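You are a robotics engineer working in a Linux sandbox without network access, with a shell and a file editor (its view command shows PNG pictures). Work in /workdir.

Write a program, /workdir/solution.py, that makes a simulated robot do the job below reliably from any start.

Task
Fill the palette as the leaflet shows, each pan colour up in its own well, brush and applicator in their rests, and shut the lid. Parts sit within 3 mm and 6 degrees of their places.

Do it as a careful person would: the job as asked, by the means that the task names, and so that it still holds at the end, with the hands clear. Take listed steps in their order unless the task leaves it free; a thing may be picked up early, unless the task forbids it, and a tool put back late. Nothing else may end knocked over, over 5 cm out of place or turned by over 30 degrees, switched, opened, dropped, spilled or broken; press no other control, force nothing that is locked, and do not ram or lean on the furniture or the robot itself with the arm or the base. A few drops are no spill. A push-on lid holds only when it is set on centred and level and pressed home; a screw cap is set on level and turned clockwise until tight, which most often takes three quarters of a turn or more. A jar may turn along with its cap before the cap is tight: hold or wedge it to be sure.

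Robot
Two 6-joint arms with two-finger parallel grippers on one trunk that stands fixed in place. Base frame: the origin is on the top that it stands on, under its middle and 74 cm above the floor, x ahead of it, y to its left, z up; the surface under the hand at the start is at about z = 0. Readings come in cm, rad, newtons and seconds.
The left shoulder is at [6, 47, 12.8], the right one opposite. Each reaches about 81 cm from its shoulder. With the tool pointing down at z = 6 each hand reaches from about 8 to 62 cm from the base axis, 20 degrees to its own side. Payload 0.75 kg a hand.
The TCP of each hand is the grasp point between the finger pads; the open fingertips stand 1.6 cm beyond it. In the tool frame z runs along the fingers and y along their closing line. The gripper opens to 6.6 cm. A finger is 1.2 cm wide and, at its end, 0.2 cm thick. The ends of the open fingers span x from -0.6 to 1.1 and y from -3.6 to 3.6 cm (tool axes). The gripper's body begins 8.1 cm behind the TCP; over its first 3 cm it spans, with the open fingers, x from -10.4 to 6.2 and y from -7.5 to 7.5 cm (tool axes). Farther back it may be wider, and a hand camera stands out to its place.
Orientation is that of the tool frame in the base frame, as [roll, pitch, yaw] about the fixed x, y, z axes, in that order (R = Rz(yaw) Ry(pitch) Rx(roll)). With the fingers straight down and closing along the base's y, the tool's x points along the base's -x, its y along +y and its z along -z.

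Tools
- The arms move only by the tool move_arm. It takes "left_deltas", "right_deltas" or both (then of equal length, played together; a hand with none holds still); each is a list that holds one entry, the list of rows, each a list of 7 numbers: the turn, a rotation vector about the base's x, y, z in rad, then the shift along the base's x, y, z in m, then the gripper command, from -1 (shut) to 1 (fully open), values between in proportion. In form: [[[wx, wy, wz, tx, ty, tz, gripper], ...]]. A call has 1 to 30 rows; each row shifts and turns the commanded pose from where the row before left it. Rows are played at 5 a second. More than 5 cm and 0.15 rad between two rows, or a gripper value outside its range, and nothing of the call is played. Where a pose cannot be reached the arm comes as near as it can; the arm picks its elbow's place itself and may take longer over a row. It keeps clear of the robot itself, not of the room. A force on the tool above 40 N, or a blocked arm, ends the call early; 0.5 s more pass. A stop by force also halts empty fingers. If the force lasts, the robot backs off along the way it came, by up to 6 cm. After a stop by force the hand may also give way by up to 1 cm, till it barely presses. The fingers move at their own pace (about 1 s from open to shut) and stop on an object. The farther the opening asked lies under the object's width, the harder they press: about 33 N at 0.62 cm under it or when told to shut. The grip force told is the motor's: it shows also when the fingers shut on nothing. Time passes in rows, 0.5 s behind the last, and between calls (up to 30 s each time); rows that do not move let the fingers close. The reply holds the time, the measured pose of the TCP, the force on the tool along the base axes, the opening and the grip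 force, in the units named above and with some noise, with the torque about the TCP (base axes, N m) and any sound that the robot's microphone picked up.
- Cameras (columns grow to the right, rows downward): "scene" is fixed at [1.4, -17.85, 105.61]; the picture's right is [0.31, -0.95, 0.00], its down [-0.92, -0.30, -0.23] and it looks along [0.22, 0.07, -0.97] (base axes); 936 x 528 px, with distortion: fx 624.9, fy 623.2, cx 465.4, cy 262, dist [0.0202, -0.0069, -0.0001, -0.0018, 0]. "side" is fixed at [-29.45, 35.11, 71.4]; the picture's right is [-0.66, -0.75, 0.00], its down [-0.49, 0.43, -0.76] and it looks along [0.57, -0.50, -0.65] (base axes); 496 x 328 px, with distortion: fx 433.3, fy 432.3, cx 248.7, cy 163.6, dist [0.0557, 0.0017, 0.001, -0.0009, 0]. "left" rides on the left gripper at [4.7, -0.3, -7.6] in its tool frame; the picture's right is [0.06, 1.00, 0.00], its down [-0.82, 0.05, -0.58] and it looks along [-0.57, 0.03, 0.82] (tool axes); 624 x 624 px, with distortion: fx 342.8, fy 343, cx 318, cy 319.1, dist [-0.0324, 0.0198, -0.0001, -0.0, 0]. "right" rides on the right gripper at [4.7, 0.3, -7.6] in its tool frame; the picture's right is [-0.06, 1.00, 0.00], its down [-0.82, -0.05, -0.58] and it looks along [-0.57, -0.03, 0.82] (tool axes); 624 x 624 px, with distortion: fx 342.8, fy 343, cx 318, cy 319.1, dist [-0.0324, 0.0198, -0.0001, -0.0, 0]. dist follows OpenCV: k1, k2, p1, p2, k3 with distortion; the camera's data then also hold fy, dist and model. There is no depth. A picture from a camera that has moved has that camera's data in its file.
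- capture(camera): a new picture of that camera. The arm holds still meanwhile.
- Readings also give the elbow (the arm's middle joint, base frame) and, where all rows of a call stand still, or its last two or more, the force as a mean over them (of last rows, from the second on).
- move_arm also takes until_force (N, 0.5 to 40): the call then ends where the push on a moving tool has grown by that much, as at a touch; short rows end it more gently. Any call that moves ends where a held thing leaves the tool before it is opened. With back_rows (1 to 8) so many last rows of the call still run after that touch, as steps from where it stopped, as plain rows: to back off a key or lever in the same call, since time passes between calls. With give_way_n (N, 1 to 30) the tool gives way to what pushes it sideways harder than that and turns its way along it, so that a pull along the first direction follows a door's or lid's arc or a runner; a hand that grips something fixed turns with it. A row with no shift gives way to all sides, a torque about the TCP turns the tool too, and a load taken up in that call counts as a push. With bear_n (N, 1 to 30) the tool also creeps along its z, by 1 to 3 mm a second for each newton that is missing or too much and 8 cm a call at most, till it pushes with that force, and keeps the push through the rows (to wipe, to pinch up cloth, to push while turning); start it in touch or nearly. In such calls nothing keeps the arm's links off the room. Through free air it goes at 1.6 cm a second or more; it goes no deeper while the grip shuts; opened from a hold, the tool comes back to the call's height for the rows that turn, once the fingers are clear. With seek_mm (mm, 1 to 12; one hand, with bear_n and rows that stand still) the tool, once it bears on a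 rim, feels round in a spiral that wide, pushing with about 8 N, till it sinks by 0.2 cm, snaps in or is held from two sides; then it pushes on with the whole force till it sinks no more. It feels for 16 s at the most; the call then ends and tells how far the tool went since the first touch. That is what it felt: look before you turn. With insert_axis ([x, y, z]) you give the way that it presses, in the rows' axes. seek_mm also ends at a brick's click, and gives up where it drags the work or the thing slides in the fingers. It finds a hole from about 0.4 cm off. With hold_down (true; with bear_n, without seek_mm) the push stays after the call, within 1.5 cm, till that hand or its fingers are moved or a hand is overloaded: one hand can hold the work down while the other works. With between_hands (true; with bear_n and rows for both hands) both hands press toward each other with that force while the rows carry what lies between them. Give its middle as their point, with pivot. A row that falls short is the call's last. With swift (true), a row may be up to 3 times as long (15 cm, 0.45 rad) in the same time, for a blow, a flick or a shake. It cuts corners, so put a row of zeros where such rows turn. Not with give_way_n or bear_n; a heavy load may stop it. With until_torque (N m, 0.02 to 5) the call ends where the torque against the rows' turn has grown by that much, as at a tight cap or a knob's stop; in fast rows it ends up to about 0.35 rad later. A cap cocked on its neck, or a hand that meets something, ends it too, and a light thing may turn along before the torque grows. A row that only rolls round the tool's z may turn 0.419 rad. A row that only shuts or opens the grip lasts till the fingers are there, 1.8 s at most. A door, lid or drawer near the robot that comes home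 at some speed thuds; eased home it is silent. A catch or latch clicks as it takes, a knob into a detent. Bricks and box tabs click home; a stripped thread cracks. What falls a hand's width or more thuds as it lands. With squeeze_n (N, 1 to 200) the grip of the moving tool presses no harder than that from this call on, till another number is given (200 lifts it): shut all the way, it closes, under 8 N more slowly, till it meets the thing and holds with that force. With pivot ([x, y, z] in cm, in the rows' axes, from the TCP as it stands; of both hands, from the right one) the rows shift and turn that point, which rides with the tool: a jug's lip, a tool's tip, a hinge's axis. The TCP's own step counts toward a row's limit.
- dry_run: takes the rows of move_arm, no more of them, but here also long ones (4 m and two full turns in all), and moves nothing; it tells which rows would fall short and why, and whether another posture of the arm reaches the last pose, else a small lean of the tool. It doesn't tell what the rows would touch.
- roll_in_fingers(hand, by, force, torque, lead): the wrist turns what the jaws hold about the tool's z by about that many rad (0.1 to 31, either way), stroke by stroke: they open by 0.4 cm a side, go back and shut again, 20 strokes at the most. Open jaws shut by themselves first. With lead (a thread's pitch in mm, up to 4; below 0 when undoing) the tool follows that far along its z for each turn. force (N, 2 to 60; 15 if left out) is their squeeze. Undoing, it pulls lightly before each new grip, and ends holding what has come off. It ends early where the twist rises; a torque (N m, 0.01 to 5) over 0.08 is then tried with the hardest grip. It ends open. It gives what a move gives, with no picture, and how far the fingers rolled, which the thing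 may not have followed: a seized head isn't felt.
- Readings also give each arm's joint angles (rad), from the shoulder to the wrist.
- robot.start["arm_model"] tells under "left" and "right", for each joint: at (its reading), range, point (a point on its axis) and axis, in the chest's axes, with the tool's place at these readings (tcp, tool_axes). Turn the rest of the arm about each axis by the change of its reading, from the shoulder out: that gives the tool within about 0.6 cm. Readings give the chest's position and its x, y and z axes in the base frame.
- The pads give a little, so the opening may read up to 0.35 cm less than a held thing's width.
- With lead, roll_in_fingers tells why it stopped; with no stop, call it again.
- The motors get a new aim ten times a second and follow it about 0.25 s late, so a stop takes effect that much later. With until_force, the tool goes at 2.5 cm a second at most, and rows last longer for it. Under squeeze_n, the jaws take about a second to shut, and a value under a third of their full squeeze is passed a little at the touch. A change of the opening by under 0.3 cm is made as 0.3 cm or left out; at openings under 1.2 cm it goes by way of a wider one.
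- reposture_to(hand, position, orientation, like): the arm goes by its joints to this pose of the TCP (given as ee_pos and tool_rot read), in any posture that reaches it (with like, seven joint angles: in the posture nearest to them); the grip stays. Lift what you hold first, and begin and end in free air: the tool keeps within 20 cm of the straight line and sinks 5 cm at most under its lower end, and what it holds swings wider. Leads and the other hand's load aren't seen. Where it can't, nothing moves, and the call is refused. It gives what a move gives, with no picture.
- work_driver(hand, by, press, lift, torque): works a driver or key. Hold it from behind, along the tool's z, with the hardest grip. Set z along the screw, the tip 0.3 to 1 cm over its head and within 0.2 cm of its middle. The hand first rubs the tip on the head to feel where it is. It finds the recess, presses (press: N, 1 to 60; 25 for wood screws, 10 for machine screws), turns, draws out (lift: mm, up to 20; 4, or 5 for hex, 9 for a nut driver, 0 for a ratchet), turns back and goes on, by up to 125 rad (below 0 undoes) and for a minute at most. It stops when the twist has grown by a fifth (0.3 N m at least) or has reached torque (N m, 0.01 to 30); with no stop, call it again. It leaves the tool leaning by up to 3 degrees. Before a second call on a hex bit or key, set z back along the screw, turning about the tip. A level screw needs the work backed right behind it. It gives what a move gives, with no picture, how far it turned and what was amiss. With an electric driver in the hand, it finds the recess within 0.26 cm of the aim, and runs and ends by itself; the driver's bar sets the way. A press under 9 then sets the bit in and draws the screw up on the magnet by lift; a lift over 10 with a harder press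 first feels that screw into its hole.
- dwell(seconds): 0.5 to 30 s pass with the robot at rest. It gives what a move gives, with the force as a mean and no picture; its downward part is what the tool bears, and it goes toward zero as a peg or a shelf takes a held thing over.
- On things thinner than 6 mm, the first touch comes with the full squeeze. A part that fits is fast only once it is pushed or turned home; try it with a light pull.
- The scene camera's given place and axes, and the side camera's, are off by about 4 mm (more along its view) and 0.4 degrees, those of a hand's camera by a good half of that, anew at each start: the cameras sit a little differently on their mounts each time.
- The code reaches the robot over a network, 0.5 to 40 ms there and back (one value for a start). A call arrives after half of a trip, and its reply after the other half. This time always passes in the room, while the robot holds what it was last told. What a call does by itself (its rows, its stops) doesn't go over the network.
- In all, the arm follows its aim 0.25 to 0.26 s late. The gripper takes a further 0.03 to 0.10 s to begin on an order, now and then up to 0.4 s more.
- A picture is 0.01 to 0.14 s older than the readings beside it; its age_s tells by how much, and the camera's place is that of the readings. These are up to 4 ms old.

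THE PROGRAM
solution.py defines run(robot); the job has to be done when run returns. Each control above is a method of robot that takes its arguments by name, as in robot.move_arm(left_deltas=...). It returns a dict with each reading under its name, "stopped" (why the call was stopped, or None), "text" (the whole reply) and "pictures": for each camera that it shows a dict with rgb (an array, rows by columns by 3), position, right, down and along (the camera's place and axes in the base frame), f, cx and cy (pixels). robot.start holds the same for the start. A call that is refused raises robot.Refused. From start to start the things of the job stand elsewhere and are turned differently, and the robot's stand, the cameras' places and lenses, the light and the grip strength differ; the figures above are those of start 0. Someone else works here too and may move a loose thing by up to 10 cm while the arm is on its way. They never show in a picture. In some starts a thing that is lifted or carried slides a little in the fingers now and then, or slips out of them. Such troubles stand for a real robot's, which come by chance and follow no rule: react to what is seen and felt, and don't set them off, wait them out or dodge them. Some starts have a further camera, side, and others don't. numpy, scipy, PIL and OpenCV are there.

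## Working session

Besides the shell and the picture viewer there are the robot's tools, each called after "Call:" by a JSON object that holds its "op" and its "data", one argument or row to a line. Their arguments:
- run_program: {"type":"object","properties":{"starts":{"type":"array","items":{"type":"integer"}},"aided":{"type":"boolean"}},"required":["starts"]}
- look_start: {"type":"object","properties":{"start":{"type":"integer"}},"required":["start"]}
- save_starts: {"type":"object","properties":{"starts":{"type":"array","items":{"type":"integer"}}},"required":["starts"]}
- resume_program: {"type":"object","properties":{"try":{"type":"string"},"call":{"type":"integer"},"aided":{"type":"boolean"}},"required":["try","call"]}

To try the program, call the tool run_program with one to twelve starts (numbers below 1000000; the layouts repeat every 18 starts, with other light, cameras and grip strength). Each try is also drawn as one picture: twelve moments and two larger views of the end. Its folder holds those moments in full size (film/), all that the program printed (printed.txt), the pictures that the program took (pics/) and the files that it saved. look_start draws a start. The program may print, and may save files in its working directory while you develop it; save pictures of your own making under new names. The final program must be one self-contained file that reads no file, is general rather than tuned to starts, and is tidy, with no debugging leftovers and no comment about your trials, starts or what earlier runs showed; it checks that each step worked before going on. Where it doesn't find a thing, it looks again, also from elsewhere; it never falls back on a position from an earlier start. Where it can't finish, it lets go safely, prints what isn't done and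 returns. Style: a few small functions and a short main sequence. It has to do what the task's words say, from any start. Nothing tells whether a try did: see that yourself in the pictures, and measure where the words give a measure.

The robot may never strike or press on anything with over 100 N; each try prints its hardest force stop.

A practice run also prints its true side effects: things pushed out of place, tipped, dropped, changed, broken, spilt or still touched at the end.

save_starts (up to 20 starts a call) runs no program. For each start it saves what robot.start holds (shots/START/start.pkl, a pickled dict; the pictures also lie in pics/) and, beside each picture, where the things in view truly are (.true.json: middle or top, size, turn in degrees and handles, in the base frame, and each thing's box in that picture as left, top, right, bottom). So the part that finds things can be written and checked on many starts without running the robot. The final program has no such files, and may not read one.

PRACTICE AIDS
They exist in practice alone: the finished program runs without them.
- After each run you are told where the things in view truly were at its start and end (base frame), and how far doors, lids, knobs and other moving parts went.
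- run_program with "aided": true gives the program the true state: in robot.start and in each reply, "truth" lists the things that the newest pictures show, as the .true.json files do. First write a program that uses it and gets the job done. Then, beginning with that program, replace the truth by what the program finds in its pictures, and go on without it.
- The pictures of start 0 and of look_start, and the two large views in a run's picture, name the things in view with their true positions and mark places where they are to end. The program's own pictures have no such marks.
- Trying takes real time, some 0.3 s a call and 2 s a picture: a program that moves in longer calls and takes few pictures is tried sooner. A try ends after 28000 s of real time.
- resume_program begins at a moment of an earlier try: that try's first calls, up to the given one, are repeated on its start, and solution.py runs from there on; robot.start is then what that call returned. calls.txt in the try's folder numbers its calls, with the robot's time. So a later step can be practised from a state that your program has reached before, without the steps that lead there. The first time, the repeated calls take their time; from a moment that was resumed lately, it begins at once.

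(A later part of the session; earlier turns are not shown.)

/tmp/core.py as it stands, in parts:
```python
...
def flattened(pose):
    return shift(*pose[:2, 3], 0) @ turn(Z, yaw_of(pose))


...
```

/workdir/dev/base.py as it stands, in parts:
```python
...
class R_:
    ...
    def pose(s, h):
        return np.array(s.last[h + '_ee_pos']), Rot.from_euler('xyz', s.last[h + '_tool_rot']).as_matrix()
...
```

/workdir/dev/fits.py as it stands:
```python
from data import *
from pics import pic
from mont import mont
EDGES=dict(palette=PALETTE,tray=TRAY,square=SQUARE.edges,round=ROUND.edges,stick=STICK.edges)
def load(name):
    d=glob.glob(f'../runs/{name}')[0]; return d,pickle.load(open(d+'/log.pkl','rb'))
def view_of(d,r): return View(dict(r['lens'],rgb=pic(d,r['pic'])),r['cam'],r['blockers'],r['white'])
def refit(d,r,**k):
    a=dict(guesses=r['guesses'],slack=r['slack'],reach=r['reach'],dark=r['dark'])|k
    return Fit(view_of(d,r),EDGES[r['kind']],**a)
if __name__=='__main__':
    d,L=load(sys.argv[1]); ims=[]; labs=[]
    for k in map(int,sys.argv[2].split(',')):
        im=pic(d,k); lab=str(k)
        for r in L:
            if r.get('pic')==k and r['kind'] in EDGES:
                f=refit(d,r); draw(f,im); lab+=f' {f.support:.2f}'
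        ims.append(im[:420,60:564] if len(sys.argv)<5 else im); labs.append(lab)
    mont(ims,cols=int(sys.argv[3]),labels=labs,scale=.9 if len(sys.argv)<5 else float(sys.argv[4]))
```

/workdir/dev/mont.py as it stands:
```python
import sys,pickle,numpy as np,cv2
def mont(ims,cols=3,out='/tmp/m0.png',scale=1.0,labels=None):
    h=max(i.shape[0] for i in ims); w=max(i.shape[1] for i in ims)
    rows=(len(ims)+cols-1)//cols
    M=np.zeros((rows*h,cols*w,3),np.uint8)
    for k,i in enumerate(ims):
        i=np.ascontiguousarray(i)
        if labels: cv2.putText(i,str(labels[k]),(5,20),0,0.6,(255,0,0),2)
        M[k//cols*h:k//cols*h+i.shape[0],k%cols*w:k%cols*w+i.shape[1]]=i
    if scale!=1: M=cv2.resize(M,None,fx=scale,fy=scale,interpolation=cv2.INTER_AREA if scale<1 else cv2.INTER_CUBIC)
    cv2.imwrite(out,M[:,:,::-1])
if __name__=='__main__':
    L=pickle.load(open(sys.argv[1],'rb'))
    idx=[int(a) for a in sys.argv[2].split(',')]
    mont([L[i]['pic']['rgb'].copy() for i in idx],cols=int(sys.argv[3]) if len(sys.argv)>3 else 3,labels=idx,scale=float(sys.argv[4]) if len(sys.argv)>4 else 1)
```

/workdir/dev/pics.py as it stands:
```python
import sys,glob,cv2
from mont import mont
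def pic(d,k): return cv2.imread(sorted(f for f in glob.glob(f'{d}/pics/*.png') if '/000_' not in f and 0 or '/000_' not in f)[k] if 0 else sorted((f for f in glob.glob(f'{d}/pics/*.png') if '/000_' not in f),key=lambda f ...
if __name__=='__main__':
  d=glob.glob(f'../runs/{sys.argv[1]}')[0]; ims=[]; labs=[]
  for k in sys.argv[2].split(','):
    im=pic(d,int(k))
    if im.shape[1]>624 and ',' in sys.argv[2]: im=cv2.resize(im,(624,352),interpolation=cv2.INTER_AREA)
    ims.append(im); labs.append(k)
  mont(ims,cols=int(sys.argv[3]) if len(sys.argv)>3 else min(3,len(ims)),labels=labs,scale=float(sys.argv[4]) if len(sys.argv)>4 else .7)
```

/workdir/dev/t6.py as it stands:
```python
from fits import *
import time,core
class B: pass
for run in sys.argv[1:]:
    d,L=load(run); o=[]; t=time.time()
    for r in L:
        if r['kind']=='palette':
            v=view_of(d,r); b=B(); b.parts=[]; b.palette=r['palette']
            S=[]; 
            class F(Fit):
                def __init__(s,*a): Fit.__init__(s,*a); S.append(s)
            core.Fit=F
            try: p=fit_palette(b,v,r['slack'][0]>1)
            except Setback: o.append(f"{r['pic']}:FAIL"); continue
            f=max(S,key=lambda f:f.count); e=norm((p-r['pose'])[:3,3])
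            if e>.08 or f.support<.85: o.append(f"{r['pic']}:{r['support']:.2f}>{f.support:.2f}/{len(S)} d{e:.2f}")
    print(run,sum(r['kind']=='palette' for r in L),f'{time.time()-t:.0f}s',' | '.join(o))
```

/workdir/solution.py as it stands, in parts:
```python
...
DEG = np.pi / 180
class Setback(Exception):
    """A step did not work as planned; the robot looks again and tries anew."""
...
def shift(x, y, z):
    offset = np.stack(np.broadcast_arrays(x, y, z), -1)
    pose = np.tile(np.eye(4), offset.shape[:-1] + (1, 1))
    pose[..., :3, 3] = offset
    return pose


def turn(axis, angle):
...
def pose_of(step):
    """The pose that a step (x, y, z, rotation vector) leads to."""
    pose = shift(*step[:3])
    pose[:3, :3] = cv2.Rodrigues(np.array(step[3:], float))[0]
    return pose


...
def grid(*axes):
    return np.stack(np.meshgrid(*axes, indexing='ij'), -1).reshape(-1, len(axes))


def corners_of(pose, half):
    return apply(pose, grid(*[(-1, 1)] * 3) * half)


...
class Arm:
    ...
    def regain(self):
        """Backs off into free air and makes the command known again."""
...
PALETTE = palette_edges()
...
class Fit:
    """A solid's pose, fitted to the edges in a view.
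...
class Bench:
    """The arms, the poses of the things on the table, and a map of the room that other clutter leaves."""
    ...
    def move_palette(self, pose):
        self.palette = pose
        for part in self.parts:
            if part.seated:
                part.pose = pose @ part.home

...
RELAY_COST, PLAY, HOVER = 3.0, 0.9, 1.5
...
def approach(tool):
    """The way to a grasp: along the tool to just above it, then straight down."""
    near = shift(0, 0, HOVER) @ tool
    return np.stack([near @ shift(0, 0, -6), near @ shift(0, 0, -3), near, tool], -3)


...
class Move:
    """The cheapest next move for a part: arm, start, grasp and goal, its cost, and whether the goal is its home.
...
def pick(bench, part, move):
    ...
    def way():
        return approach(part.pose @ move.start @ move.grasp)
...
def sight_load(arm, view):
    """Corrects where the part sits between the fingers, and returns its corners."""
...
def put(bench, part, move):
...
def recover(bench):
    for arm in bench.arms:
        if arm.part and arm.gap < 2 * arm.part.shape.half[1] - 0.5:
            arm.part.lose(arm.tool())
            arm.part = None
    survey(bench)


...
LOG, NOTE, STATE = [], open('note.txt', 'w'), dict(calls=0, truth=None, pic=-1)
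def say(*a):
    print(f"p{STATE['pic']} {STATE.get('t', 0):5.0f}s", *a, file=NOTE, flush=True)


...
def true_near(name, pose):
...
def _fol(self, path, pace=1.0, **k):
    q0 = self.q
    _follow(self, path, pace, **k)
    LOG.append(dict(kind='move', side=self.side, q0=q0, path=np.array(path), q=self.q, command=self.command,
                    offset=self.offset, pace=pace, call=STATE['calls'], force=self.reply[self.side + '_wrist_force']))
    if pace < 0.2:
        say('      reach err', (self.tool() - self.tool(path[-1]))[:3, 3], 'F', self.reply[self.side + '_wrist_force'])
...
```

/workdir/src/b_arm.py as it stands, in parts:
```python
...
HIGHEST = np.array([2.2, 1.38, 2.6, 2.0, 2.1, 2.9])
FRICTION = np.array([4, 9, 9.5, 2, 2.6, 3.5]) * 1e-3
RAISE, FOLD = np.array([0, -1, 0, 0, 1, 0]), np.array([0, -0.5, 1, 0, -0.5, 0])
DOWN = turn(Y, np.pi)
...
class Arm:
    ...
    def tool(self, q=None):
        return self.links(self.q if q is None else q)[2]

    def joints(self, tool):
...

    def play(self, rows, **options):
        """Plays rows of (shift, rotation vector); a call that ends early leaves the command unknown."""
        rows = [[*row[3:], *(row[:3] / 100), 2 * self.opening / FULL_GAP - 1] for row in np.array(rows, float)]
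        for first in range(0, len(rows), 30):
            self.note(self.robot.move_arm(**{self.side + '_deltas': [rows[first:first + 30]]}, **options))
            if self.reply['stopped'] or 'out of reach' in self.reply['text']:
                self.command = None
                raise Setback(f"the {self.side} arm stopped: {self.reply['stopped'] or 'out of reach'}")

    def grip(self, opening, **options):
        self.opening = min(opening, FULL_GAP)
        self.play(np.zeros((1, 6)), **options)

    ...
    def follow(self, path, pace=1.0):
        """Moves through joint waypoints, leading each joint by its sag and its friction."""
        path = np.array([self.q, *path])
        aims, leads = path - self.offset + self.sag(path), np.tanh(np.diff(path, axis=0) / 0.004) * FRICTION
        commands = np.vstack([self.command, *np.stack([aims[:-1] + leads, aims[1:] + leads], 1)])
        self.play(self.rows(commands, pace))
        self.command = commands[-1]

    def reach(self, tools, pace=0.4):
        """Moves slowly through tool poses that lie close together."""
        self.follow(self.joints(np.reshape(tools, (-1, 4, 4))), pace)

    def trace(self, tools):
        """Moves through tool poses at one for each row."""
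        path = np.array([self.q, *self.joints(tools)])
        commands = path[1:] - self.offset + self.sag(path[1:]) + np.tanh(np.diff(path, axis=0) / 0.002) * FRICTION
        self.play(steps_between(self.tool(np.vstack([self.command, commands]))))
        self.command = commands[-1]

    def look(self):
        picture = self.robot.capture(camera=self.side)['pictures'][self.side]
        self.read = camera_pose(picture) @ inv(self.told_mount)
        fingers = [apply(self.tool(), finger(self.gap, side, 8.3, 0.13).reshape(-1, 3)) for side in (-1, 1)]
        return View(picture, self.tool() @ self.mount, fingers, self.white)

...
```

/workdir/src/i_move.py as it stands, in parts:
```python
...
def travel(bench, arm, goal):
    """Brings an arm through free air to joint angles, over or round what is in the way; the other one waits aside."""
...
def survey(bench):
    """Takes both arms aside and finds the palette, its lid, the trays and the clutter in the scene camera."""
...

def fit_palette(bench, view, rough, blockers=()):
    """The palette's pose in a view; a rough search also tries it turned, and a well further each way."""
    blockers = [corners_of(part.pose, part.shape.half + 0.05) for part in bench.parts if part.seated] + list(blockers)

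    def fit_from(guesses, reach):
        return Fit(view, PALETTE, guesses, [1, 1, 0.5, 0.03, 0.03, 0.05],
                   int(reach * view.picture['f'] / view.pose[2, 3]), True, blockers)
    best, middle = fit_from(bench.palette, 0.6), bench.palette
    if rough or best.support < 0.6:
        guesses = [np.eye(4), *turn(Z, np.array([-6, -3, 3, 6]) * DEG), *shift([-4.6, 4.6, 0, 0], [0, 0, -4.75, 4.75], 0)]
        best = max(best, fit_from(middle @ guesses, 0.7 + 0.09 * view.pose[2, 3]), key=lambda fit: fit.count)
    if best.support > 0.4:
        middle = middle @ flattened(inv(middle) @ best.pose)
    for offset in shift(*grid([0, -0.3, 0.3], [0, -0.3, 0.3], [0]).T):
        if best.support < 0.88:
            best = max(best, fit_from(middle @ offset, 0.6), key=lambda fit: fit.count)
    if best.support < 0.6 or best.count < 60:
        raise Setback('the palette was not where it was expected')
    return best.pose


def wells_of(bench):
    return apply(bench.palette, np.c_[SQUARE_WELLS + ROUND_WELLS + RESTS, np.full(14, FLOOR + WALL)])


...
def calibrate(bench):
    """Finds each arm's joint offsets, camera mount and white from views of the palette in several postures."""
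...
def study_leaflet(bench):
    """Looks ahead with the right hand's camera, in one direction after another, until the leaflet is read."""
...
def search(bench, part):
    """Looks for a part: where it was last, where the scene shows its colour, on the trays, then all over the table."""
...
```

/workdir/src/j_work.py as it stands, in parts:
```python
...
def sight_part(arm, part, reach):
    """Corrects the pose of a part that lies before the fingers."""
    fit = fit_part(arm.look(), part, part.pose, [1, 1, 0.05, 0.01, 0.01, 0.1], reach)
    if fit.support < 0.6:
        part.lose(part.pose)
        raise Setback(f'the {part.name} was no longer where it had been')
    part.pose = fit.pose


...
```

View /tmp/m0.png

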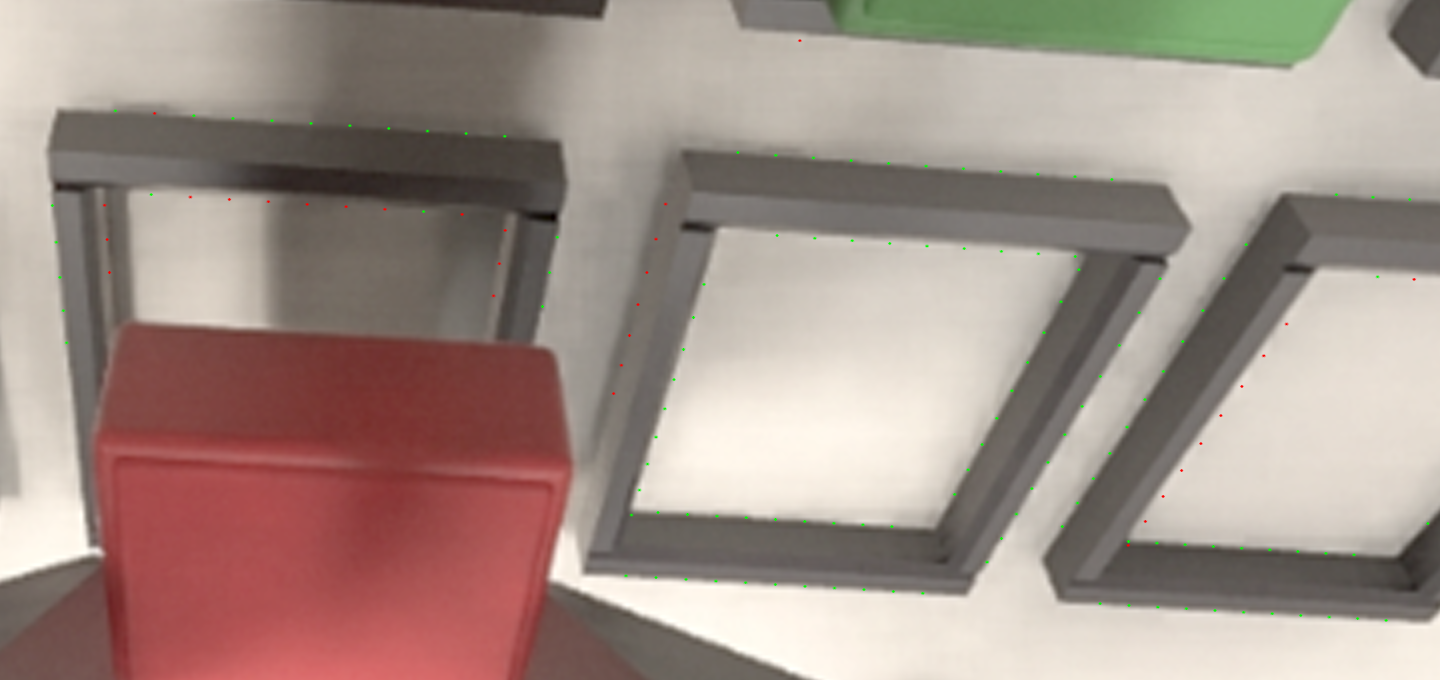

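```bash
cd /workdir; python - <<'E'
p='src/i_move.py'; s=open(p).read()
a=s.index('def fit_palette'); b=s.index('def wells_of')
s=s[:a]+'''def fit_palette(bench, view, rough, blockers=()):
    """The palette's pose in a view; a rough search also tries it turned, and a well further each way."""
    blockers = [corners_of(part.pose, part.shape.half + 0.05) for part in bench.parts if part.seated] + list(blockers)
    slack = [2, 2, 1, 0.07, 0.07, 0.07] if rough else [0.5, 0.5, 0.08, 0.003, 0.003, 0.03]

    def fit_from(guesses, reach):
        return Fit(view, PALETTE, guesses, slack, int(reach * view.picture['f'] / view.pose[2, 3]), True, blockers)
    middle = bench.palette
    guesses = [np.eye(4), *turn(Z, np.array([-6, -3, 3, 6]) * DEG), *shift([-4.6, 4.6, 0, 0], [0, 0, -4.75, 4.75], 0)]
    best = fit_from(middle @ guesses, 0.7 + 0.09 * view.pose[2, 3]) if rough else fit_from(middle, 0.8)
    if best.support > 0.4:
        middle = middle @ flattened(inv(middle) @ best.pose)
    for offset in shift(*grid([0, -0.3, 0.3], [0, -0.3, 0.3], [0]).T):
        if best.support < 0.8:
            fit = fit_from(middle @ offset, 0.6)
            best = fit if fit.count > 1.06 * best.count else best
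    if best.support < 0.6 or best.count < 60:
        raise Setback('the palette was not where it was expected')
    return best.pose


'''+s[b:]
open(p,'w').write(s)
p='src/b_arm.py'; s=open(p).read()
s=s.replace("FRICTION = np.array([4, 9, 9.5, 2, 2.6, 3.5]) * 1e-3\n","")
s=s.replace('''    def play(self''','''    def leads(self, path, scale):
        """How far the command must lead each joint on each leg of a path to overcome its friction."""
        friction = np.array([5.2, 9, 9.5, 2.5, 2.8, 5]) + np.sin(path[1:, 1:2]) * [0, 7, 0, 0, 0, 0]
        return np.tanh(np.diff(path, axis=0) / scale) * friction / 1000

    def play(self''')
s=s.replace("np.tanh(np.diff(path, axis=0) / 0.004) * FRICTION","self.leads(path, 0.004)").replace("np.tanh(np.diff(path, axis=0) / 0.002) * FRICTION","self.leads(path, 0.002)")
open(p,'w').write(s)
E
sed -i 's/r\[.slack.\]\[0\]>1)/r["slack"][0]>1 and v.pose[2,3]>15)/' dev/t6.py; dev/pd t6.py 019_start2 018_start0 018_start2
cat > /tmp/exp.py <<'E'
def stir(r,h,lean=0,phase=None,turns=2,per=12,end=-.3,a0=0):
    n=int(turns*per); k=np.arange(-3,n+6); ang=a0+2*np.pi*np.clip(k,0,None)/per
    rad=r*np.interp(k,[-4,-2,n,n+3],[0,1,1,0]); z=np.interp(k,[-4,-2,0,n,n+5],[HOVER,.9,h,h,end])
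    low=ang+phase*DEG if phase is not None else a0+np.pi+0*ang
    amount=lean*DEG*np.interp(k,[-4,-1,n-2,n+3],[0,1,1,0])
    return np.array([pose_of([R*np.cos(A),R*np.sin(A),H,-m*np.sin(L),m*np.cos(L),0]) for R,A,H,m,L in zip(rad,ang,z,amount,low)])
WAYS=dict(A=dict(r=.45,h=.25),B=dict(r=.55,h=0),C=dict(r=.45,h=.1,lean=5),D=dict(r=.4,h=.1,lean=5,phase=90,per=16,turns=1.5),E=dict(r=.3,h=.05,lean=3,phase=90))
def trials(bench,name,rng,count):
    part=next(p for p in bench.parts if p.name==name)
    while True:
        try:
            if part.pose is None: search(bench,part)
            move=Move(bench,part); pick(bench,part,move); arm=move.arm
            if move.home: break
            put(bench,part,move)
        except Setback: recover(bench)
    def goal(d=np.eye(4)): return bench.palette@move.goal@d@inv(arm.hold)
    def aim(rough=False):
        view=arm.look(); bench.move_palette(fit_palette(bench,view,rough,[sight_load(arm,view)]))
    def truth():
        t=true_near('pan',arm.tool()@arm.hold); p=true_near('palette',bench.palette)
        P=shift(*p['centre'][:2],0)@turn(Z,p['yaw']*DEG)@shift(0,.13,.1)@move.goal
        return (inv(P)@shift(*t['centre']))[:3,3],t['tilt'],np.array(p['centre'][:2])
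    travel(bench,arm,arm.joints(approach(goal())[0])); aim(True); arm.reach(approach(goal())[1:3]); ok=True
    for k in range(count):
        aim(); t0,tilt0,p0=truth(); key=list(WAYS)[k%len(WAYS)]; o=rng.normal(0,.06,3); a0=(45+90*rng.integers(4))*DEG
        err=(inv(bench.palette@move.goal)@arm.tool()@arm.hold)[:3,3]-t0
        try: arm.trace(goal(shift(*o)@stir(a0=a0,**WAYS[key])))
        except Setback as e: say('T   setback',e); arm.command=arm.joints(arm.read)
        mine=(inv(bench.palette@move.goal)@arm.tool()@arm.hold)[:3,3]; F=arm.reply[arm.side+'_wrist_force']; gap=arm.gap
        arm.grip(2*part.shape.half[1]+PLAY); view=arm.look(); t,tilt,p=truth(); was,ok=ok,t[2]<.13 and tilt<4
        LOG.append(dict(kind='seat',pic=STATE['pic'],lens={k:v for k,v in view.picture.items() if k!='rgb'},cam=view.pose,white=view.white,blockers=view.blockers,palette=bench.palette,goal=move.goal,part=name,ok=ok,true=t,tilt=tilt,mine=mine,F=F,way=key,was=was,moved=norm(p-p0),tool=arm.tool(),hold=arm.hold))
        say('T',key,name,arm.side,'IN ' if ok else 'OUT',t,tilt,'mine',mine,'F',F,gap,'o',o,'err',err,'tilt0',tilt0,f'pal {norm(p-p0):.2f}')
        if k==count-1: break
        try: bench.move_palette(fit_palette(bench,view,False,[corners_of(bench.palette@move.goal,part.shape.half+.3)]))
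        except Setback: pass
        arm.hold=inv(move.grasp); arm.reach(goal(shift(0,0,.7)),.3); arm.reach(goal(shift(0,0,0 if ok else .25)),.15); arm.grip(0)
        arm.hold=shift(*(inv(arm.tool())@bench.palette@move.goal@shift(0,0,0 if ok else .25))[:3,3]*(1,0,1))@inv(shift(*move.grasp[:3,3]*-1)@move.grasp)
        arm.reach([goal(shift(0,0,3)),goal(shift(0,0,HOVER))])
    arm.part=None; part.pose=bench.palette@move.goal; part.seated=True
    arm.reach(approach(arm.tool())[2::-1])
def _run(robot):
    bench=Bench(robot); survey(bench); calibrate(bench); study_leaflet(bench); rng=np.random.default_rng(int(bench.palette[0,3]*100))
    for name in ('red','teal','pink','gold','purple'):
        try: trials(bench,name,rng,15)
        except Setback as e:
            say('T gave up',e)
            for arm in bench.arms:
                if arm.part: arm.part.seated=True; arm.part.pose=arm.tool()@arm.hold; arm.part=None; arm.grip(4); arm.reach(approach(arm.tool())[2::-1])
            recover(bench)
E
cat src/[a-z]_*.py /tmp/exp.py > solution.py; python -m pyflakes solution.py | head -5
```

```text
019_start2 20 9s 12:0.80>0.80/1 d0.02 | 14:0.80>0.79/10 d0.03 | 16:0.81>0.82/1 d0.00 | 18:0.80>0.80/1 d0.00 | 20:0.78>0.79/10 d0.00 | 22:0.80>0.80/1 d0.00 | 31:0.76>0.90/1 d0.14 | 33:0.71>0.86/3 d0.14 | 35:0.70>0.88/3 d0.16 | 37:0.59>0.85/3 d0.35
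018_start0 63 28s 15:0.82>0.84/1 d0.02 | 24:0.80>0.80/10 d0.02 | 29:0.79>0.84/1 d0.02 | 38:0.76>0.79/10 d0.01 | 47:0.77>0.78/10 d0.00 | 52:0.71>0.75/10 d0.05 | 59:0.76>0.80/10 d0.10 | 69:0.73>0.74/10 d0.00 | 74:0.74>0.75/10 d0.00 | 79:0.83>0.78/10 d0.11 | 94:0.84>0.84/1 d0.00 | 130:0.84>0.84/1 d0.01 | 135:0.76>0.76/10 d0.03 | 140:0.73>0.74/10 d0.03
018_start2 48 20s 23:0.80>0.82/1 d0.01 | 33:0.77>0.77/10 d0.00 | 38:0.80>0.80/1 d0.00 | 43:0.81>0.82/1 d0.00 | 59:0.76>0.77/10 d0.00 | 64:0.74>0.74/10 d0.01 | 73:0.83>0.83/1 d0.00 | 74:0.79>0.79/10 d0.01 | 80:0.95>0.93/1 d0.14 | 89:0.82>0.81/1 d0.00
python3.13: No module named pyflakes
```

Call:
{"op": "run_program", "data": {
  "starts": [2,7],
  "aided": true
}}

```text
start 2: the program ran to its end; ended at 272 s after 134 calls; force stops 0; side effects: none; picture: runs/020_start2/film.png
truly, at the start (base frame, cm): cream colour palette middle [23.2, -8.6, 1.2], turned -161.0 degrees; square colour pan middle [32.1, -39.7, 1.1], turned -13.0 degrees; square colour pan middle [29.6, 15.1, 1.1], turned -94.0 degrees; square colour pan middle [42.1, -33.5, 1.1], turned 131.0 degrees; square colour pan middle [30.5, 27.5, 1.1], turned -94.0 degrees; square colour pan middle [38.6, 14.5, 1.1], turned -94.0 degrees; square colour pan middle [39.2, -38.8, 1.1], turned -90.0 degrees; square colour pan middle [31.3, -32.7, 1.1], turned 46.0 degrees; square colour pan middle [39.5, 26.8, 1.1], turned -94.0 degrees; square colour pan middle [30.1, 21.3, 1.1], turned -94.0 degrees; square colour pan middle [39.2, -45.0, 1.1], turned -90.0 degrees; round blusher pan middle [30.2, -45.0, 1.1], turned -90.0 degrees; round blusher pan middle [39.1, 20.6, 1.1], turned -94.0 degrees; lip brush middle [23.3, -38.8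, 1.4], turned -90.0 degrees; sponge applicator middle [23.2, 21.9, 1.4], turned -94.0 degrees; palette lid middle [27.3, -20.2, 7.7], turned to 118.7 degrees (shut 0.0, open 120.0)
truly, at the end (base frame, cm): cream colour palette middle [23.2, -8.1, 1.2], turned -161.0 degrees; square colour pan middle [32.1, -39.7, 1.1], turned -13.0 degrees; square colour pan middle [29.6, 15.2, 1.1], turned -94.0 degrees; square colour pan middle [42.1, -33.5, 1.1], turned 131.0 degrees; square colour pan middle [30.5, 27.5, 1.1], turned -94.0 degrees; square colour pan middle [38.6, 14.5, 1.1], turned -94.0 degrees; square colour pan middle [39.2, -38.8, 1.1], turned -90.0 degrees; square colour pan middle [31.3, -32.7, 1.1], turned 46.0 degrees; square colour pan middle [25.7, -6.9, 1.7], turned 109.0 degrees; square colour pan middle [30.1, 21.3, 1.1], turned -94.0 degrees; square colour pan middle [39.2, -45.0, 1.1], turned -90.0 degrees; round blusher pan middle [30.2, -45.0, 1.1], turned -90.0 degrees; round blusher pan middle [39.1, 20.6, 1.1], turned -94.0 degrees; lip brush middle [23.3, -38.8, 1.4], turned -90.0 degrees; sponge applicator middle [23.2, 21.9, 1.4], turned -94.0 degrees; palette lid middle [27.3, -19.8, 7.6], turned to 120.0 degrees (shut 0.0, open 120.0)
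truly, parts that move: palette lid turns from 0 (shut) to 120 (open) degrees: 118.7 at the start, 118.7 to 120 on the way, 120 at the end
    return _nx.concatenate(arrs, 0, dtype=dtype, casting=casting)
           ~~~~~~~~~~~~~~~^^^^^^^^^^^^^^^^^^^^^^^^^^^^^^^^^^^^^^^
ValueError: all the input array dimensions except for the concatenation axis must match exactly, but along dimension 1, the array at index 0 has size 1 and the array at index 1 has size 6

start 7: the program ran to its end; ended at 416 s after 167 calls; force stops 0; side effects: none; picture: runs/020_start7/film.png
truly, at the start (base frame, cm): cream colour palette middle [31.4, -17.8, 1.2], turned 1.0 degrees; square colour pan middle [33.6, -44.1, 1.1], turned 24.0 degrees; square colour pan middle [29.4, 7.9, 1.1], turned -90.0 degrees; square colour pan middle [38.2, -37.8, 1.1], turned -35.0 degrees; square colour pan middle [29.4, 20.3, 1.1], turned -90.0 degrees; square colour pan middle [38.4, 8.0, 1.1], turned -90.0 degrees; square colour pan middle [44.6, -37.6, 1.1], turned 90.0 degrees; square colour pan middle [29.3, -37.6, 1.1], turned 10.0 degrees; square colour pan middle [38.4, 20.4, 1.1], turned -90.0 degrees; square colour pan middle [29.4, 14.1, 1.1], turned -90.0 degrees; square colour pan middle [40.0, -50.7, 1.1], turned -90.0 degrees; round blusher pan middle [31.0, -50.7, 1.1], turned -90.0 degrees; round blusher pan middle [38.4, 14.2, 1.1], turned -90.0 degrees; lip brush middle [24.1, -44.5, 1.4], turned -90.0 degrees; sponge applicator middle [22.5, 14.1, 1.4], turned -90.0 degrees; palette lid middle [31.1, -5.6, 7.7], turned to 118.7 degrees (shut 0.0, open 120.0)
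truly, at the end (base frame, cm): cream colour palette middle [31.1, -18.1, 1.2], turned 1.0 degrees; square colour pan middle [33.6, -44.1, 1.1], turned 24.0 degrees; square colour pan middle [29.4, 7.9, 1.1], turned -90.0 degrees; square colour pan middle [38.2, -37.8, 1.1], turned -35.0 degrees; square colour pan middle [29.4, 20.3, 1.1], turned -90.0 degrees; square colour pan middle [38.4, 8.0, 1.1], turned -90.0 degrees; square colour pan middle [44.6, -37.6, 1.1], turned 90.0 degrees; square colour pan middle [29.3, -37.6, 1.1], turned 10.0 degrees; square colour pan middle [28.3, -18.4, 1.7], turned 91.0 degrees; square colour pan middle [29.4, 14.1, 1.1], turned -90.0 degrees; square colour pan middle [40.0, -50.7, 1.1], turned -90.0 degrees; round blusher pan middle [31.0, -50.7, 1.1], turned -90.0 degrees; round blusher pan middle [38.4, 14.2, 1.1], turned -90.0 degrees; lip brush middle [24.1, -44.5, 1.4], turned -90.0 degrees; sponge applicator middle [22.5, 14.1, 1.4], turned -90.0 degrees; palette lid middle [30.9, -5.7, 7.6], turned to 120.0 degrees (shut 0.0, open 120.0)
truly, parts that move: palette lid turns from 0 (shut) to 120 (open) degrees: 118.7 at the start, 118.7 to 120 on the way, 120 at the end
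    return _nx.concatenate(arrs, 0, dtype=dtype, casting=casting)
           ~~~~~~~~~~~~~~~^^^^^^^^^^^^^^^^^^^^^^^^^^^^^^^^^^^^^^^
ValueError: all the input array dimensions except for the concatenation axis must match exactly, but along dimension 1, the array at index 0 has size 1 and the array at index 1 has size 6
```

```bash
cd /workdir; for r in 020_start2 020_start7; do grep " T " runs/$r/note.txt | cut -c1-200; tail -22 runs/$r/note.txt | grep -A1 "File" | tail -12; done
```

```text
p13    97s T A red left IN  [-0.2  -0.01 -0.  ] 0 mine [ 0.16 -0.    0.06] F [1.7, -5.0, 7.9] 2.93 o [ 0.02 -0.02 -0.1 ] err [ 0.2   0.01 -0.17] tilt0 1 pal 0.14
p15   114s T B red left IN  [-0.07  0.05 -0.  ] 0 mine [-0.09 -0.   -0.1 ] F [1.3, -4.5, 5.4] 2.93 o [-0.09  0.06  0.03] err [ 0.18  0.02 -0.06] tilt0 0 pal 0.22
p17   130s T C red left IN  [-0.1  -0.05 -0.  ] 0 mine [-0.02 -0.05 -0.08] F [2.1, -4.9, 6.6] 2.93 o [-0.04 -0.02 -0.04] err [ 0.1  -0.   -0.07] tilt0 0 pal 0.10
p19   146s T D red left IN  [-0.16  0.08 -0.  ] 0 mine [-0.04  0.04  0.03] F [-0.2, 2.0, 2.0] 2.93 o [-0.08 -0.06 -0.02] err [ 0.16  0.01 -0.03] tilt0 0 pal 0.10
p21   163s T E red left IN  [-0.2  -0.01 -0.  ] 0 mine [ 0.07 -0.08 -0.03] F [0.2, -0.9, 4.3] 2.93 o [ 0.01 -0.09 -0.08] err [ 0.19  0.07 -0.  ] tilt0 0 pal 0.00
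p23   179s T A red left IN  [-0.07  0.05 -0.  ] 0 mine [ 0.1   0.04 -0.06] F [1.2, -2.4, 1.8] 2.93 o [-0.01  0.02  0.03] err [ 0.18  0.05 -0.06] tilt0 0 pal 0.00
p25   196s T B red left IN  [ 0.03  0.02 -0.  ] 0 mine [-0.02 -0.04 -0.05] F [2.3, -4.3, 5.3] 2.93 o [-0.03 -0.    0.09] err [ 0.17  0.05 -0.05] tilt0 0 pal 0.22
p27   215s T C red left IN  [-0.01 -0.08 -0.  ] 0 mine [ 0.13 -0.07 -0.06] F [-1.1, -1.6, 4.4] 2.9 o [-0.04 -0.03 -0.1 ] err [ 0.1  0.1 -0.1] tilt0 0 pal 0.00
p29   232s T D red left IN  [-0.1  -0.05 -0.  ] 0 mine [ 0.02  0.01 -0.04] F [-1.0, 3.0, 1.3] 2.93 o [-0.07 -0.04  0.01] err [ 0.12  0.06 -0.06] tilt0 0 pal 0.00
p31   247s T E red left IN  [-0.1  -0.05 -0.  ] 0 mine [ 0.09 -0.04 -0.12] F [0.4, 0.7, 3.3] 2.93 o [-0.02 -0.05 -0.07] err [ 0.09  0.1  -0.13] tilt0 0 pal 0.00
p33   263s T A red left IN  [-0.1  -0.05 -0.  ] 0 mine [ 0.11 -0.06 -0.02] F [1.0, -1.3, 2.9] 2.93 o [-0.02 -0.09  0.05] err [ 0.13  0.1  -0.04] tilt0 0 pal 0.00
p33   271s T gave up the left arm stopped: stopped in row 5 (left hand): the held thing left the tool; the commanded pose is now the measured one
    if arm.part: arm.part.seated=True; arm.part.pose=arm.tool()@arm.hold; arm.part=None; arm.grip(4); arm.reach(approach(arm.tool())[2::-1])
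--
  File "solution.py", line 177, in reach
    self.follow(self.joints(np.reshape(tools, (-1, 4, 4))), pace)
--
  File "solution.py", line 1324, in _fol
    _follow(self, path, pace, **k)
--
  File "solution.py", line 171, in follow
    commands = np.vstack([self.command, *np.stack([aims[:-1] + leads, aims[1:] + leads], 1)])
    return _nx.concatenate(arrs, 0, dtype=dtype, casting=casting)
p53   392s T A red right IN  [-0.03 -0.1  -0.  ] 0 mine [ 0.12  0.04 -0.08] F [-1.3, -2.2, 8.5] 2.92 o [ 0.15  0.02 -0.08] err [ 0.16  0.04 -0.07] tilt0 1 pal 0.14
p55   409s T B red right IN  [-0.03  0.   -0.  ] 0 mine [-0.08  0.18 -0.12] F [-2.0, -2.5, 7.8] 2.92 o [-0.09 -0.04 -0.  ] err [ 0.04  0.03 -0.08] tilt0 0 pal 0.22
p55   415s T gave up the right arm stopped: stopped in row 4 (right hand): the held thing left the tool; the commanded pose is now the measured one
    if arm.part: arm.part.seated=True; arm.part.pose=arm.tool()@arm.hold; arm.part=None; arm.grip(4); arm.reach(approach(arm.tool())[2::-1])
--
  File "solution.py", line 177, in reach
    self.follow(self.joints(np.reshape(tools, (-1, 4, 4))), pace)
--
  File "solution.py", line 1324, in _fol
    _follow(self, path, pace, **k)
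--
  File "solution.py", line 171, in follow
    commands = np.vstack([self.command, *np.stack([aims[:-1] + leads, aims[1:] + leads], 1)])
    return _nx.concatenate(arrs, 0, dtype=dtype, casting=casting)
```

```bash
cd /workdir; grep -v "reach err" runs/020_start7/note.txt | cut -c1-170 | head -70
```

```text
p0     8s survey palette [ 31.2 -17.6] 0 lid 119
p1    18s    palette sup 0.99/1125 [ 0.54 -0.09  0.07  0.7  -2.28 -2.26]
p2    23s    palette sup 0.98/1111 [ 0.43 -0.4   0.17  0.62 -2.06 -2.43]
p3    30s    palette sup 0.98/1180 [ 0.18 -0.05 -0.03  0.91 -1.86 -2.43]
p4    40s    palette sup 0.99/1168 [ 0.53 -0.03 -0.52  0.5  -0.25  1.6 ]
p5    44s    palette sup 0.98/1036 [ 0.29 -0.   -0.58  1.06  0.07  1.57]
p6    51s    palette sup 0.97/1099 [ 0.38 -0.28 -0.5  -0.95 -0.15  1.57]
p6    51s calibrated [array([ 0.03,  0.07, -0.56, -0.54,  0.98, -3.66]), array([ 0.46,  0.03, -0.2 , -0.  ,  0.25,  1.03])] [ 31.26 -17.55] 1.1 [31.4, -17.8, 1.2]
p7    56s leaflet (array([ 61.17, -10.47,  15.75]), np.float64(60.0), (np.float64(0.6564591333058365), np.float64(8.99530791884166)))
p8    64s found ['gold', 'green', 'red', 'teal', 'orange']
p8    64s MOVE red left tilt 0 cost 6.5 [14. 10.] 2.0s
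p9    71s    sight sup 1.00/44 [-0.2  -0.01 -0.  ]
p10    73s    sight sup 1.00/44 [-0.13 -0.02  0.04]
p11    84s    load sup 1.00/53 [0.25 0.02 1.47] pitch 0.8 gap 2.92
p12    86s    load sup 0.98/52 [0.25 0.02 1.48] pitch 0.9 gap 2.92
p12    91s MOVE red right tilt 10 cost 2.5 home 0.1s
p13   101s    sight sup 0.91/49 [-0.17 -0.09 -0.1 ]
p14   103s    sight_part SETBACK the red was no longer where it had been
p14   103s    pick SETBACK the red was no longer where it had been
p15   111s survey palette [ 31.26 -17.55] 1 lid 119
p16   119s found ['gold', 'green', 'red', 'teal', 'orange', 'applicator']
p16   119s MOVE red left tilt -30 cost 11.1 [14. 10.] 2.2s
p17   129s    sight sup 0.80/35 [ 0.03  0.15 -0.02]
p18   131s    sight sup 1.00/36 [ 0.04  0.16 -0.  ]
p19   147s    load sup 1.00/36 [0.42 0.02 1.69] pitch -27.6 gap 2.92
p20   149s    load sup 1.00/36 [0.42 0.02 1.7 ] pitch -26.6 gap 2.92
p20   154s MOVE red right tilt 10 cost 2.8 home 0.0s
p21   168s    sight sup 0.75/42 [-0.21 -0.16  0.03]
p22   170s    sight_part SETBACK the red was no longer where it had been
p22   170s    pick SETBACK the red was no longer where it had been
p23   178s survey palette [ 31.26 -17.55] 1 lid 119
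p24   186s found ['gold', 'green', 'red', 'teal', 'orange', 'applicator']
p24   186s MOVE red right tilt 10 cost 2.8 home 0.0s
p25   197s    sight sup 0.80/35 [-0.25 -0.12 -0.06]
p26   199s    sight_part SETBACK the red was no longer where it had been
p26   199s    pick SETBACK the red was no longer where it had been
p27   207s survey palette [ 31.26 -17.55] 1 lid 119
p28   215s found ['gold', 'green', 'red', 'teal', 'orange', 'applicator']
p28   215s MOVE red right tilt 10 cost 2.8 home 0.1s
p29   226s    sight sup 0.89/48 [-0.22 -0.17 -0.06]
p30   228s    sight_part SETBACK the red was no longer where it had been
p30   228s    pick SETBACK the red was no longer where it had been
p31   235s survey palette [ 31.26 -17.55] 1 lid 119
p32   243s found ['gold', 'green', 'red', 'teal', 'orange', 'applicator']
p32   243s MOVE red right tilt 10 cost 2.8 home 0.0s
p33   255s    sight sup 0.80/35 [-0.24 -0.11 -0.06]
p34   256s    sight_part SETBACK the red was no longer where it had been
p34   256s    pick SETBACK the red was no longer where it had been
p35   264s survey palette [ 31.26 -17.55] 1 lid 119
p36   272s found ['gold', 'green', 'red', 'teal', 'orange', 'applicator']
p36   272s MOVE red right tilt 10 cost 2.8 home 0.0s
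p37   283s    sight sup 0.77/34 [-0.24 -0.11 -0.06]
p38   285s    sight_part SETBACK the red was no longer where it had been
p38   285s    pick SETBACK the red was no longer where it had been
p39   292s survey palette [ 31.26 -17.55] 1 lid 119
p40   300s found ['gold', 'green', 'red', 'teal', 'orange', 'applicator']
p40   300s MOVE red right tilt 10 cost 2.8 home 0.0s
p41   311s    sight sup 0.82/45 [-0.23 -0.16 -0.06]
p42   313s    sight_part SETBACK the red was no longer where it had been
p42   313s    pick SETBACK the red was no longer where it had been
p43   320s survey palette [ 31.26 -17.55] 1 lid 119
p44   328s found ['gold', 'green', 'red', 'teal', 'orange', 'applicator']
p44   328s MOVE red right tilt 10 cost 2.8 home 0.0s
p45   340s    sight sup 0.84/46 [-0.22 -0.2  -0.06]
p46   341s    sight_part SETBACK the red was no longer where it had been
p46   341s    pick SETBACK the red was no longer where it had been
p47   349s survey palette [ 31.26 -17.55] 1 lid 119
p48   357s found ['gold', 'green', 'red', 'teal', 'orange', 'applicator']
p48   357s MOVE red right tilt 10 cost 2.8 home 0.0s
p49   368s    sight sup 0.80/35 [-0.25 -0.12 -0.06]
```

```bash
cd /workdir; dev/pd fits.py 020_start7 13,14,25,26 2 1.0
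```

```text
(no output)
```

View /tmp/m0.png

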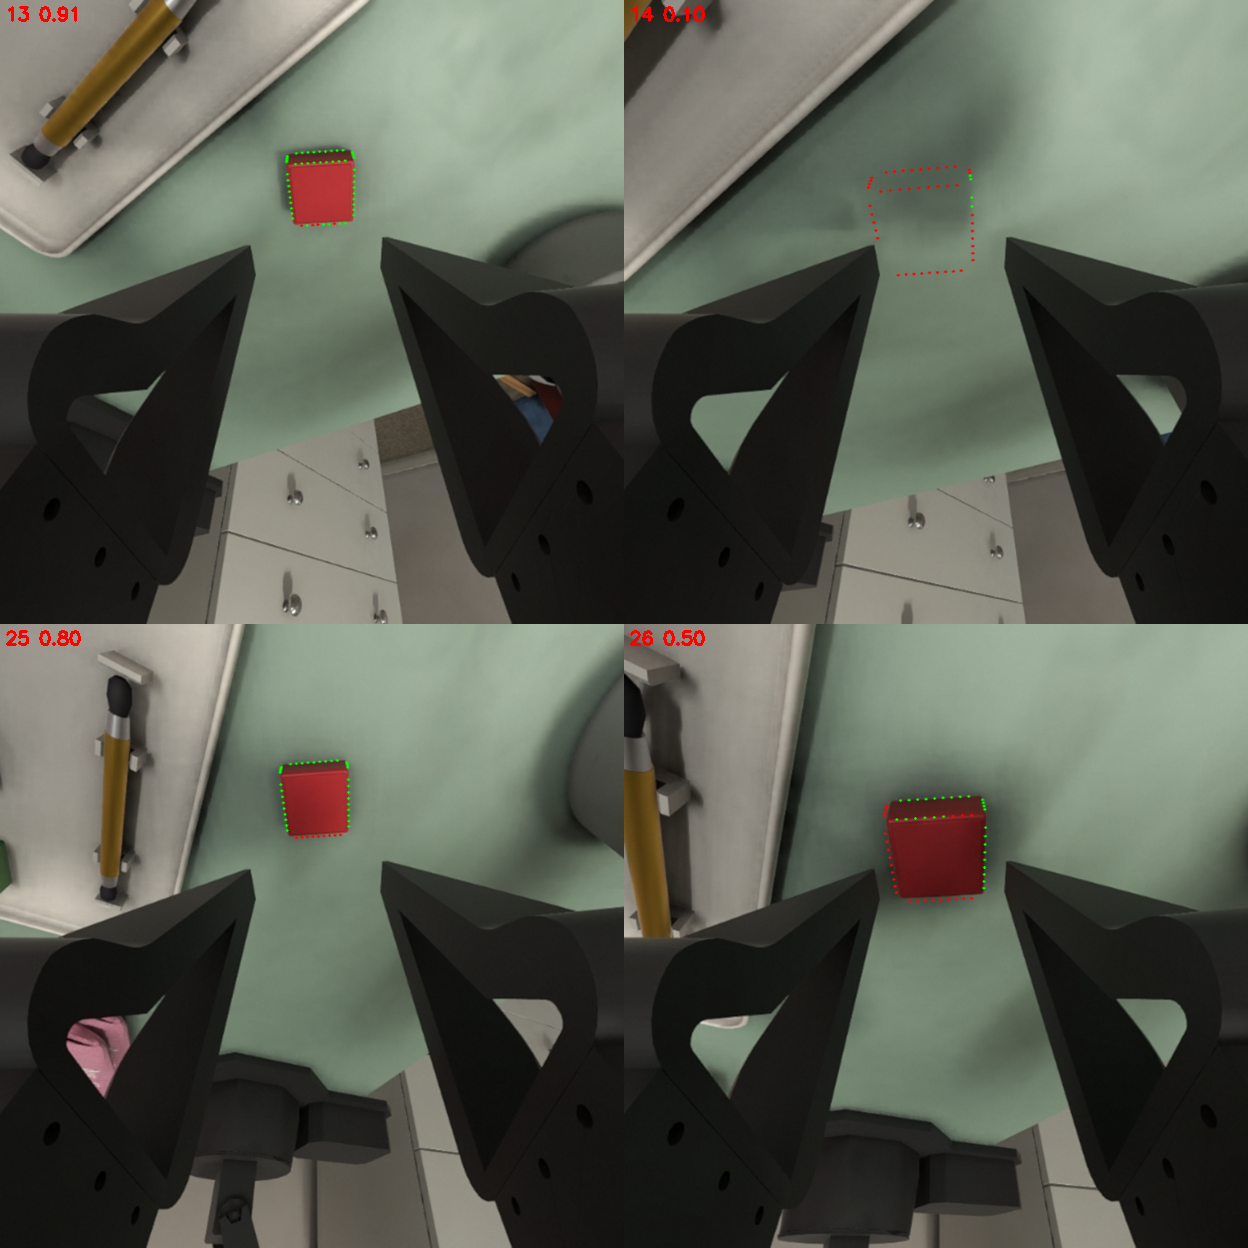

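```bash
cd /workdir; sed -i 's/part.pose, \[1, 1, 0.05, 0.01, 0.01, 0.1\], reach)/part.pose, [1, 1, 0.15, 0.01, 0.01, 0.1], reach)/' src/j_work.py
python - <<'E'
s=open('/tmp/exp.py').read()
s=s.replace("arm.part=None; arm.grip(4); arm.reach(approach(arm.tool())[2::-1])","arm.part=None; arm.grip(4); arm.regain()")
s=s.replace("('red','teal','pink','gold','purple')","('teal','pink','gold','black','blue','orange')").replace("rng,15)","rng,10)")
open('/tmp/exp.py','w').write(s)
E
cat src/[a-z]_*.py /tmp/exp.py > solution.py
cat > dev/t9.py <<'E'
from fits import *
d,L=load('020_start7')
for r in L:
    if r['kind']=='square' and r['slack'][0]==1 and r['pic'] in (9,10,13,17,18,25,26,29,30):
        t=min((t for t in r['truth'] if 'pan' in t['name']),key=lambda t:norm(np.array(t['centre'])-r['pose'][:3,3]))
        print(r['pic'],[(f'{f.support:.2f}',f.pose[:3,3]-t['centre']) for z in (.05,.15,.3) for f in [refit(d,r,slack=[1,1,z,.01,.01,.1])]])
E
dev/pd t9.py | sed 's/array//g'
```

```text
9 [('1.00', ([-0.2 , -0.01, -0.  ])), ('1.00', ([-0.2 , -0.  ,  0.03])), ('1.00', ([-0.2 ,  0.  ,  0.05]))]
10 [('1.00', ([-0.13, -0.02,  0.04])), ('1.00', ([-0.13, -0.01,  0.07])), ('1.00', ([-0.13, -0.01,  0.07]))]
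13 [('0.91', ([-0.17, -0.09, -0.1 ])), ('1.00', ([-0.23, -0.06, -0.3 ])), ('1.00', ([-0.26, -0.04, -0.39]))]
17 [('0.80', ([ 0.03,  0.15, -0.02])), ('0.82', ([ 0.02,  0.13, -0.06])), ('0.80', ([ 0.01,  0.12, -0.11]))]
18 [('1.00', ([ 0.04,  0.16, -0.  ])), ('1.00', ([0.04, 0.16, 0.01])), ('1.00', ([0.05, 0.16, 0.  ]))]
25 [('0.80', ([-0.25, -0.12, -0.06])), ('1.00', ([-0.27, -0.07, -0.31])), ('1.00', ([-0.28, -0.04, -0.4 ]))]
26 [('0.50', ([-0.17, -0.15, -0.07])), ('1.00', ([-0.26, -0.06, -0.39])), ('1.00', ([-0.27, -0.05, -0.43]))]
29 [('0.89', ([-0.22, -0.17, -0.06])), ('1.00', ([-0.26, -0.09, -0.32])), ('1.00', ([-0.28, -0.06, -0.4 ]))]
30 [('0.52', ([-0.14, -0.22, -0.14])), ('0.82', ([-0.22, -0.12, -0.34])), ('0.86', ([-0.22, -0.1 , -0.36]))]
```

Call:
{"op": "run_program", "data": {
  "starts": [2,3],
  "aided": true
}}

```text
start 2: the program ran to its end; ended at 1066 s after 577 calls; force stops 0; side effects: none; picture: runs/021_start2/film.png
truly, at the start (base frame, cm): cream colour palette middle [23.2, -8.6, 1.2], turned -161.0 degrees; square colour pan middle [32.1, -39.7, 1.1], turned -13.0 degrees; square colour pan middle [29.6, 15.1, 1.1], turned -94.0 degrees; square colour pan middle [42.1, -33.5, 1.1], turned 131.0 degrees; square colour pan middle [30.5, 27.5, 1.1], turned -94.0 degrees; square colour pan middle [38.6, 14.5, 1.1], turned -94.0 degrees; square colour pan middle [39.2, -38.8, 1.1], turned -90.0 degrees; square colour pan middle [31.3, -32.7, 1.1], turned 46.0 degrees; square colour pan middle [39.5, 26.8, 1.1], turned -94.0 degrees; square colour pan middle [30.1, 21.3, 1.1], turned -94.0 degrees; square colour pan middle [39.2, -45.0, 1.1], turned -90.0 degrees; round blusher pan middle [30.2, -45.0, 1.1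], turned -90.0 degrees; round blusher pan middle [39.1, 20.6, 1.1], turned -94.0 degrees; lip brush middle [23.3, -38.8, 1.4], turned -90.0 degrees; sponge applicator middle [23.2, 21.9, 1.4], turned -94.0 degrees; palette lid middle [27.3, -20.2, 7.7], turned to 118.7 degrees (shut 0.0, open 120.0)
truly, at the end (base frame, cm): cream colour palette middle [24.1, -3.7, 1.2], turned -162.0 degrees; square colour pan middle [32.1, -39.7, 1.1], turned -13.0 degrees; square colour pan middle [32.5, -5.7, 1.7], turned 18.0 degrees; square colour pan middle [42.1, -33.5, 1.1], turned 131.0 degrees; square colour pan middle [30.5, 27.5, 1.1], turned -94.0 degrees; square colour pan middle [19.5, -9.9, 1.7], turned -72.0 degrees; square colour pan middle [35.4, 0.3, 1.7], turned 17.0 degrees; square colour pan middle [31.3, -32.7, 1.1], turned 46.0 degrees; square colour pan middle [39.5, 26.8, 1.1], turned -94.0 degrees; square colour pan middle [22.4, -4.0, 1.7], turned 18.0 degrees; square colour pan middle [39.2, -45.0, 1.1], turned -90.0 degrees; round blusher pan middle [14.5, -11.7, 1.7], turned -57.0 degrees; round blusher pan middle [12.8, -6.7, 1.7], turned 45.0 degrees; lip brush middle [23.3, -38.8, 1.4], turned -90.0 degrees; sponge applicator middle [23.2, 21.9, 1.4], turned -94.0 degrees; palette lid middle [28.0, -15.5, 7.6], turned to 120.0 degrees (shut 0.0, open 120.0)
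truly, parts that move: palette lid turns from 0 (shut) to 120 (open) degrees: 118.7 at the start, 113.9 to 120 on the way, 120 at the end

start 3: the program did not end by itself; ended at 20065 s after 7126 calls; force stops 0; side effects: none; picture: runs/021_start3/film.png
truly, at the start (base frame, cm): cream colour palette middle [26.2, -10.1, 1.2], turned 14.0 degrees; square colour pan middle [37.2, -44.5, 1.1], turned -70.0 degrees; square colour pan middle [30.4, 8.6, 1.1], turned -92.0 degrees; square colour pan middle [20.1, -29.2, 0.7], turned 126.0 degrees; square colour pan middle [30.8, 21.0, 1.1], turned -92.0 degrees; square colour pan middle [39.4, 8.2, 1.1], turned -92.0 degrees; square colour pan middle [30.3, -39.5, 1.1], turned 105.0 degrees; square colour pan middle [38.3, -35.9, 1.1], turned -91.0 degrees; square colour pan middle [39.8, 20.6, 1.1], turned -92.0 degrees; square colour pan middle [30.6, 14.8, 1.1], turned -92.0 degrees; square colour pan middle [40.0, -50.7, 1.1], turned -90.0 degrees; round blusher pan middle [31.0, -50.7, 1.1], turned -90.0 degrees; round blusher pan middle [39.6, 14.4, 1.1], turned -92.0 degrees; lip brush middle [24.1, -44.5, 1.4], turned -90.0 degrees; sponge applicator middle [23.7, 15.0, 1.4], turned -92.0 degrees; palette lid middle [23.4, 1.8, 7.7], turned to 118.7 degrees (shut 0.0, open 120.0)
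truly, at the end (base frame, cm): cream colour palette middle [27.8, -17.1, 1.2], turned 77.0 degrees; square colour pan middle [37.2, -44.7, 1.1], turned -69.0 degrees; square colour pan middle [29.5, 16.4, 1.1], turned -89.0 degrees; square colour pan middle [19.3, -32.9, 0.7], turned 91.0 degrees; square colour pan middle [29.5, 28.6, 1.1], turned -89.0 degrees; square colour pan middle [38.6, 16.3, 1.1], turned -90.0 degrees; square colour pan middle [25.3, -28.8, 1.7], turned 167.0 degrees; square colour pan middle [38.2, -36.1, 1.1], turned -90.0 degrees; square colour pan middle [38.5, 28.6, 1.1], turned -89.0 degrees; square colour pan middle [28.5, -15.4, 1.7], turned -13.0 degrees; square colour pan middle [40.1, -50.9, 1.1], turned -89.0 degrees; round blusher pan middle [26.0, -4.7, 1.7], turned 158.0 degrees; round blusher pan middle [38.5, 22.4, 1.1], turned -90.0 degrees; lip brush middle [24.1, -44.8, 1.4], turned -89.0 degrees; sponge applicator middle [22.6, 22.4, 1.4], turned -90.0 degrees; left pan tray middle [32.1, 22.4, 0.9], turned -89.0 degrees
truly, parts that move: palette lid turns from 0 (shut) to 120 (open) degrees: 118.7 at the start, 106.4 to 120 on the way, 109.9 at the end
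```

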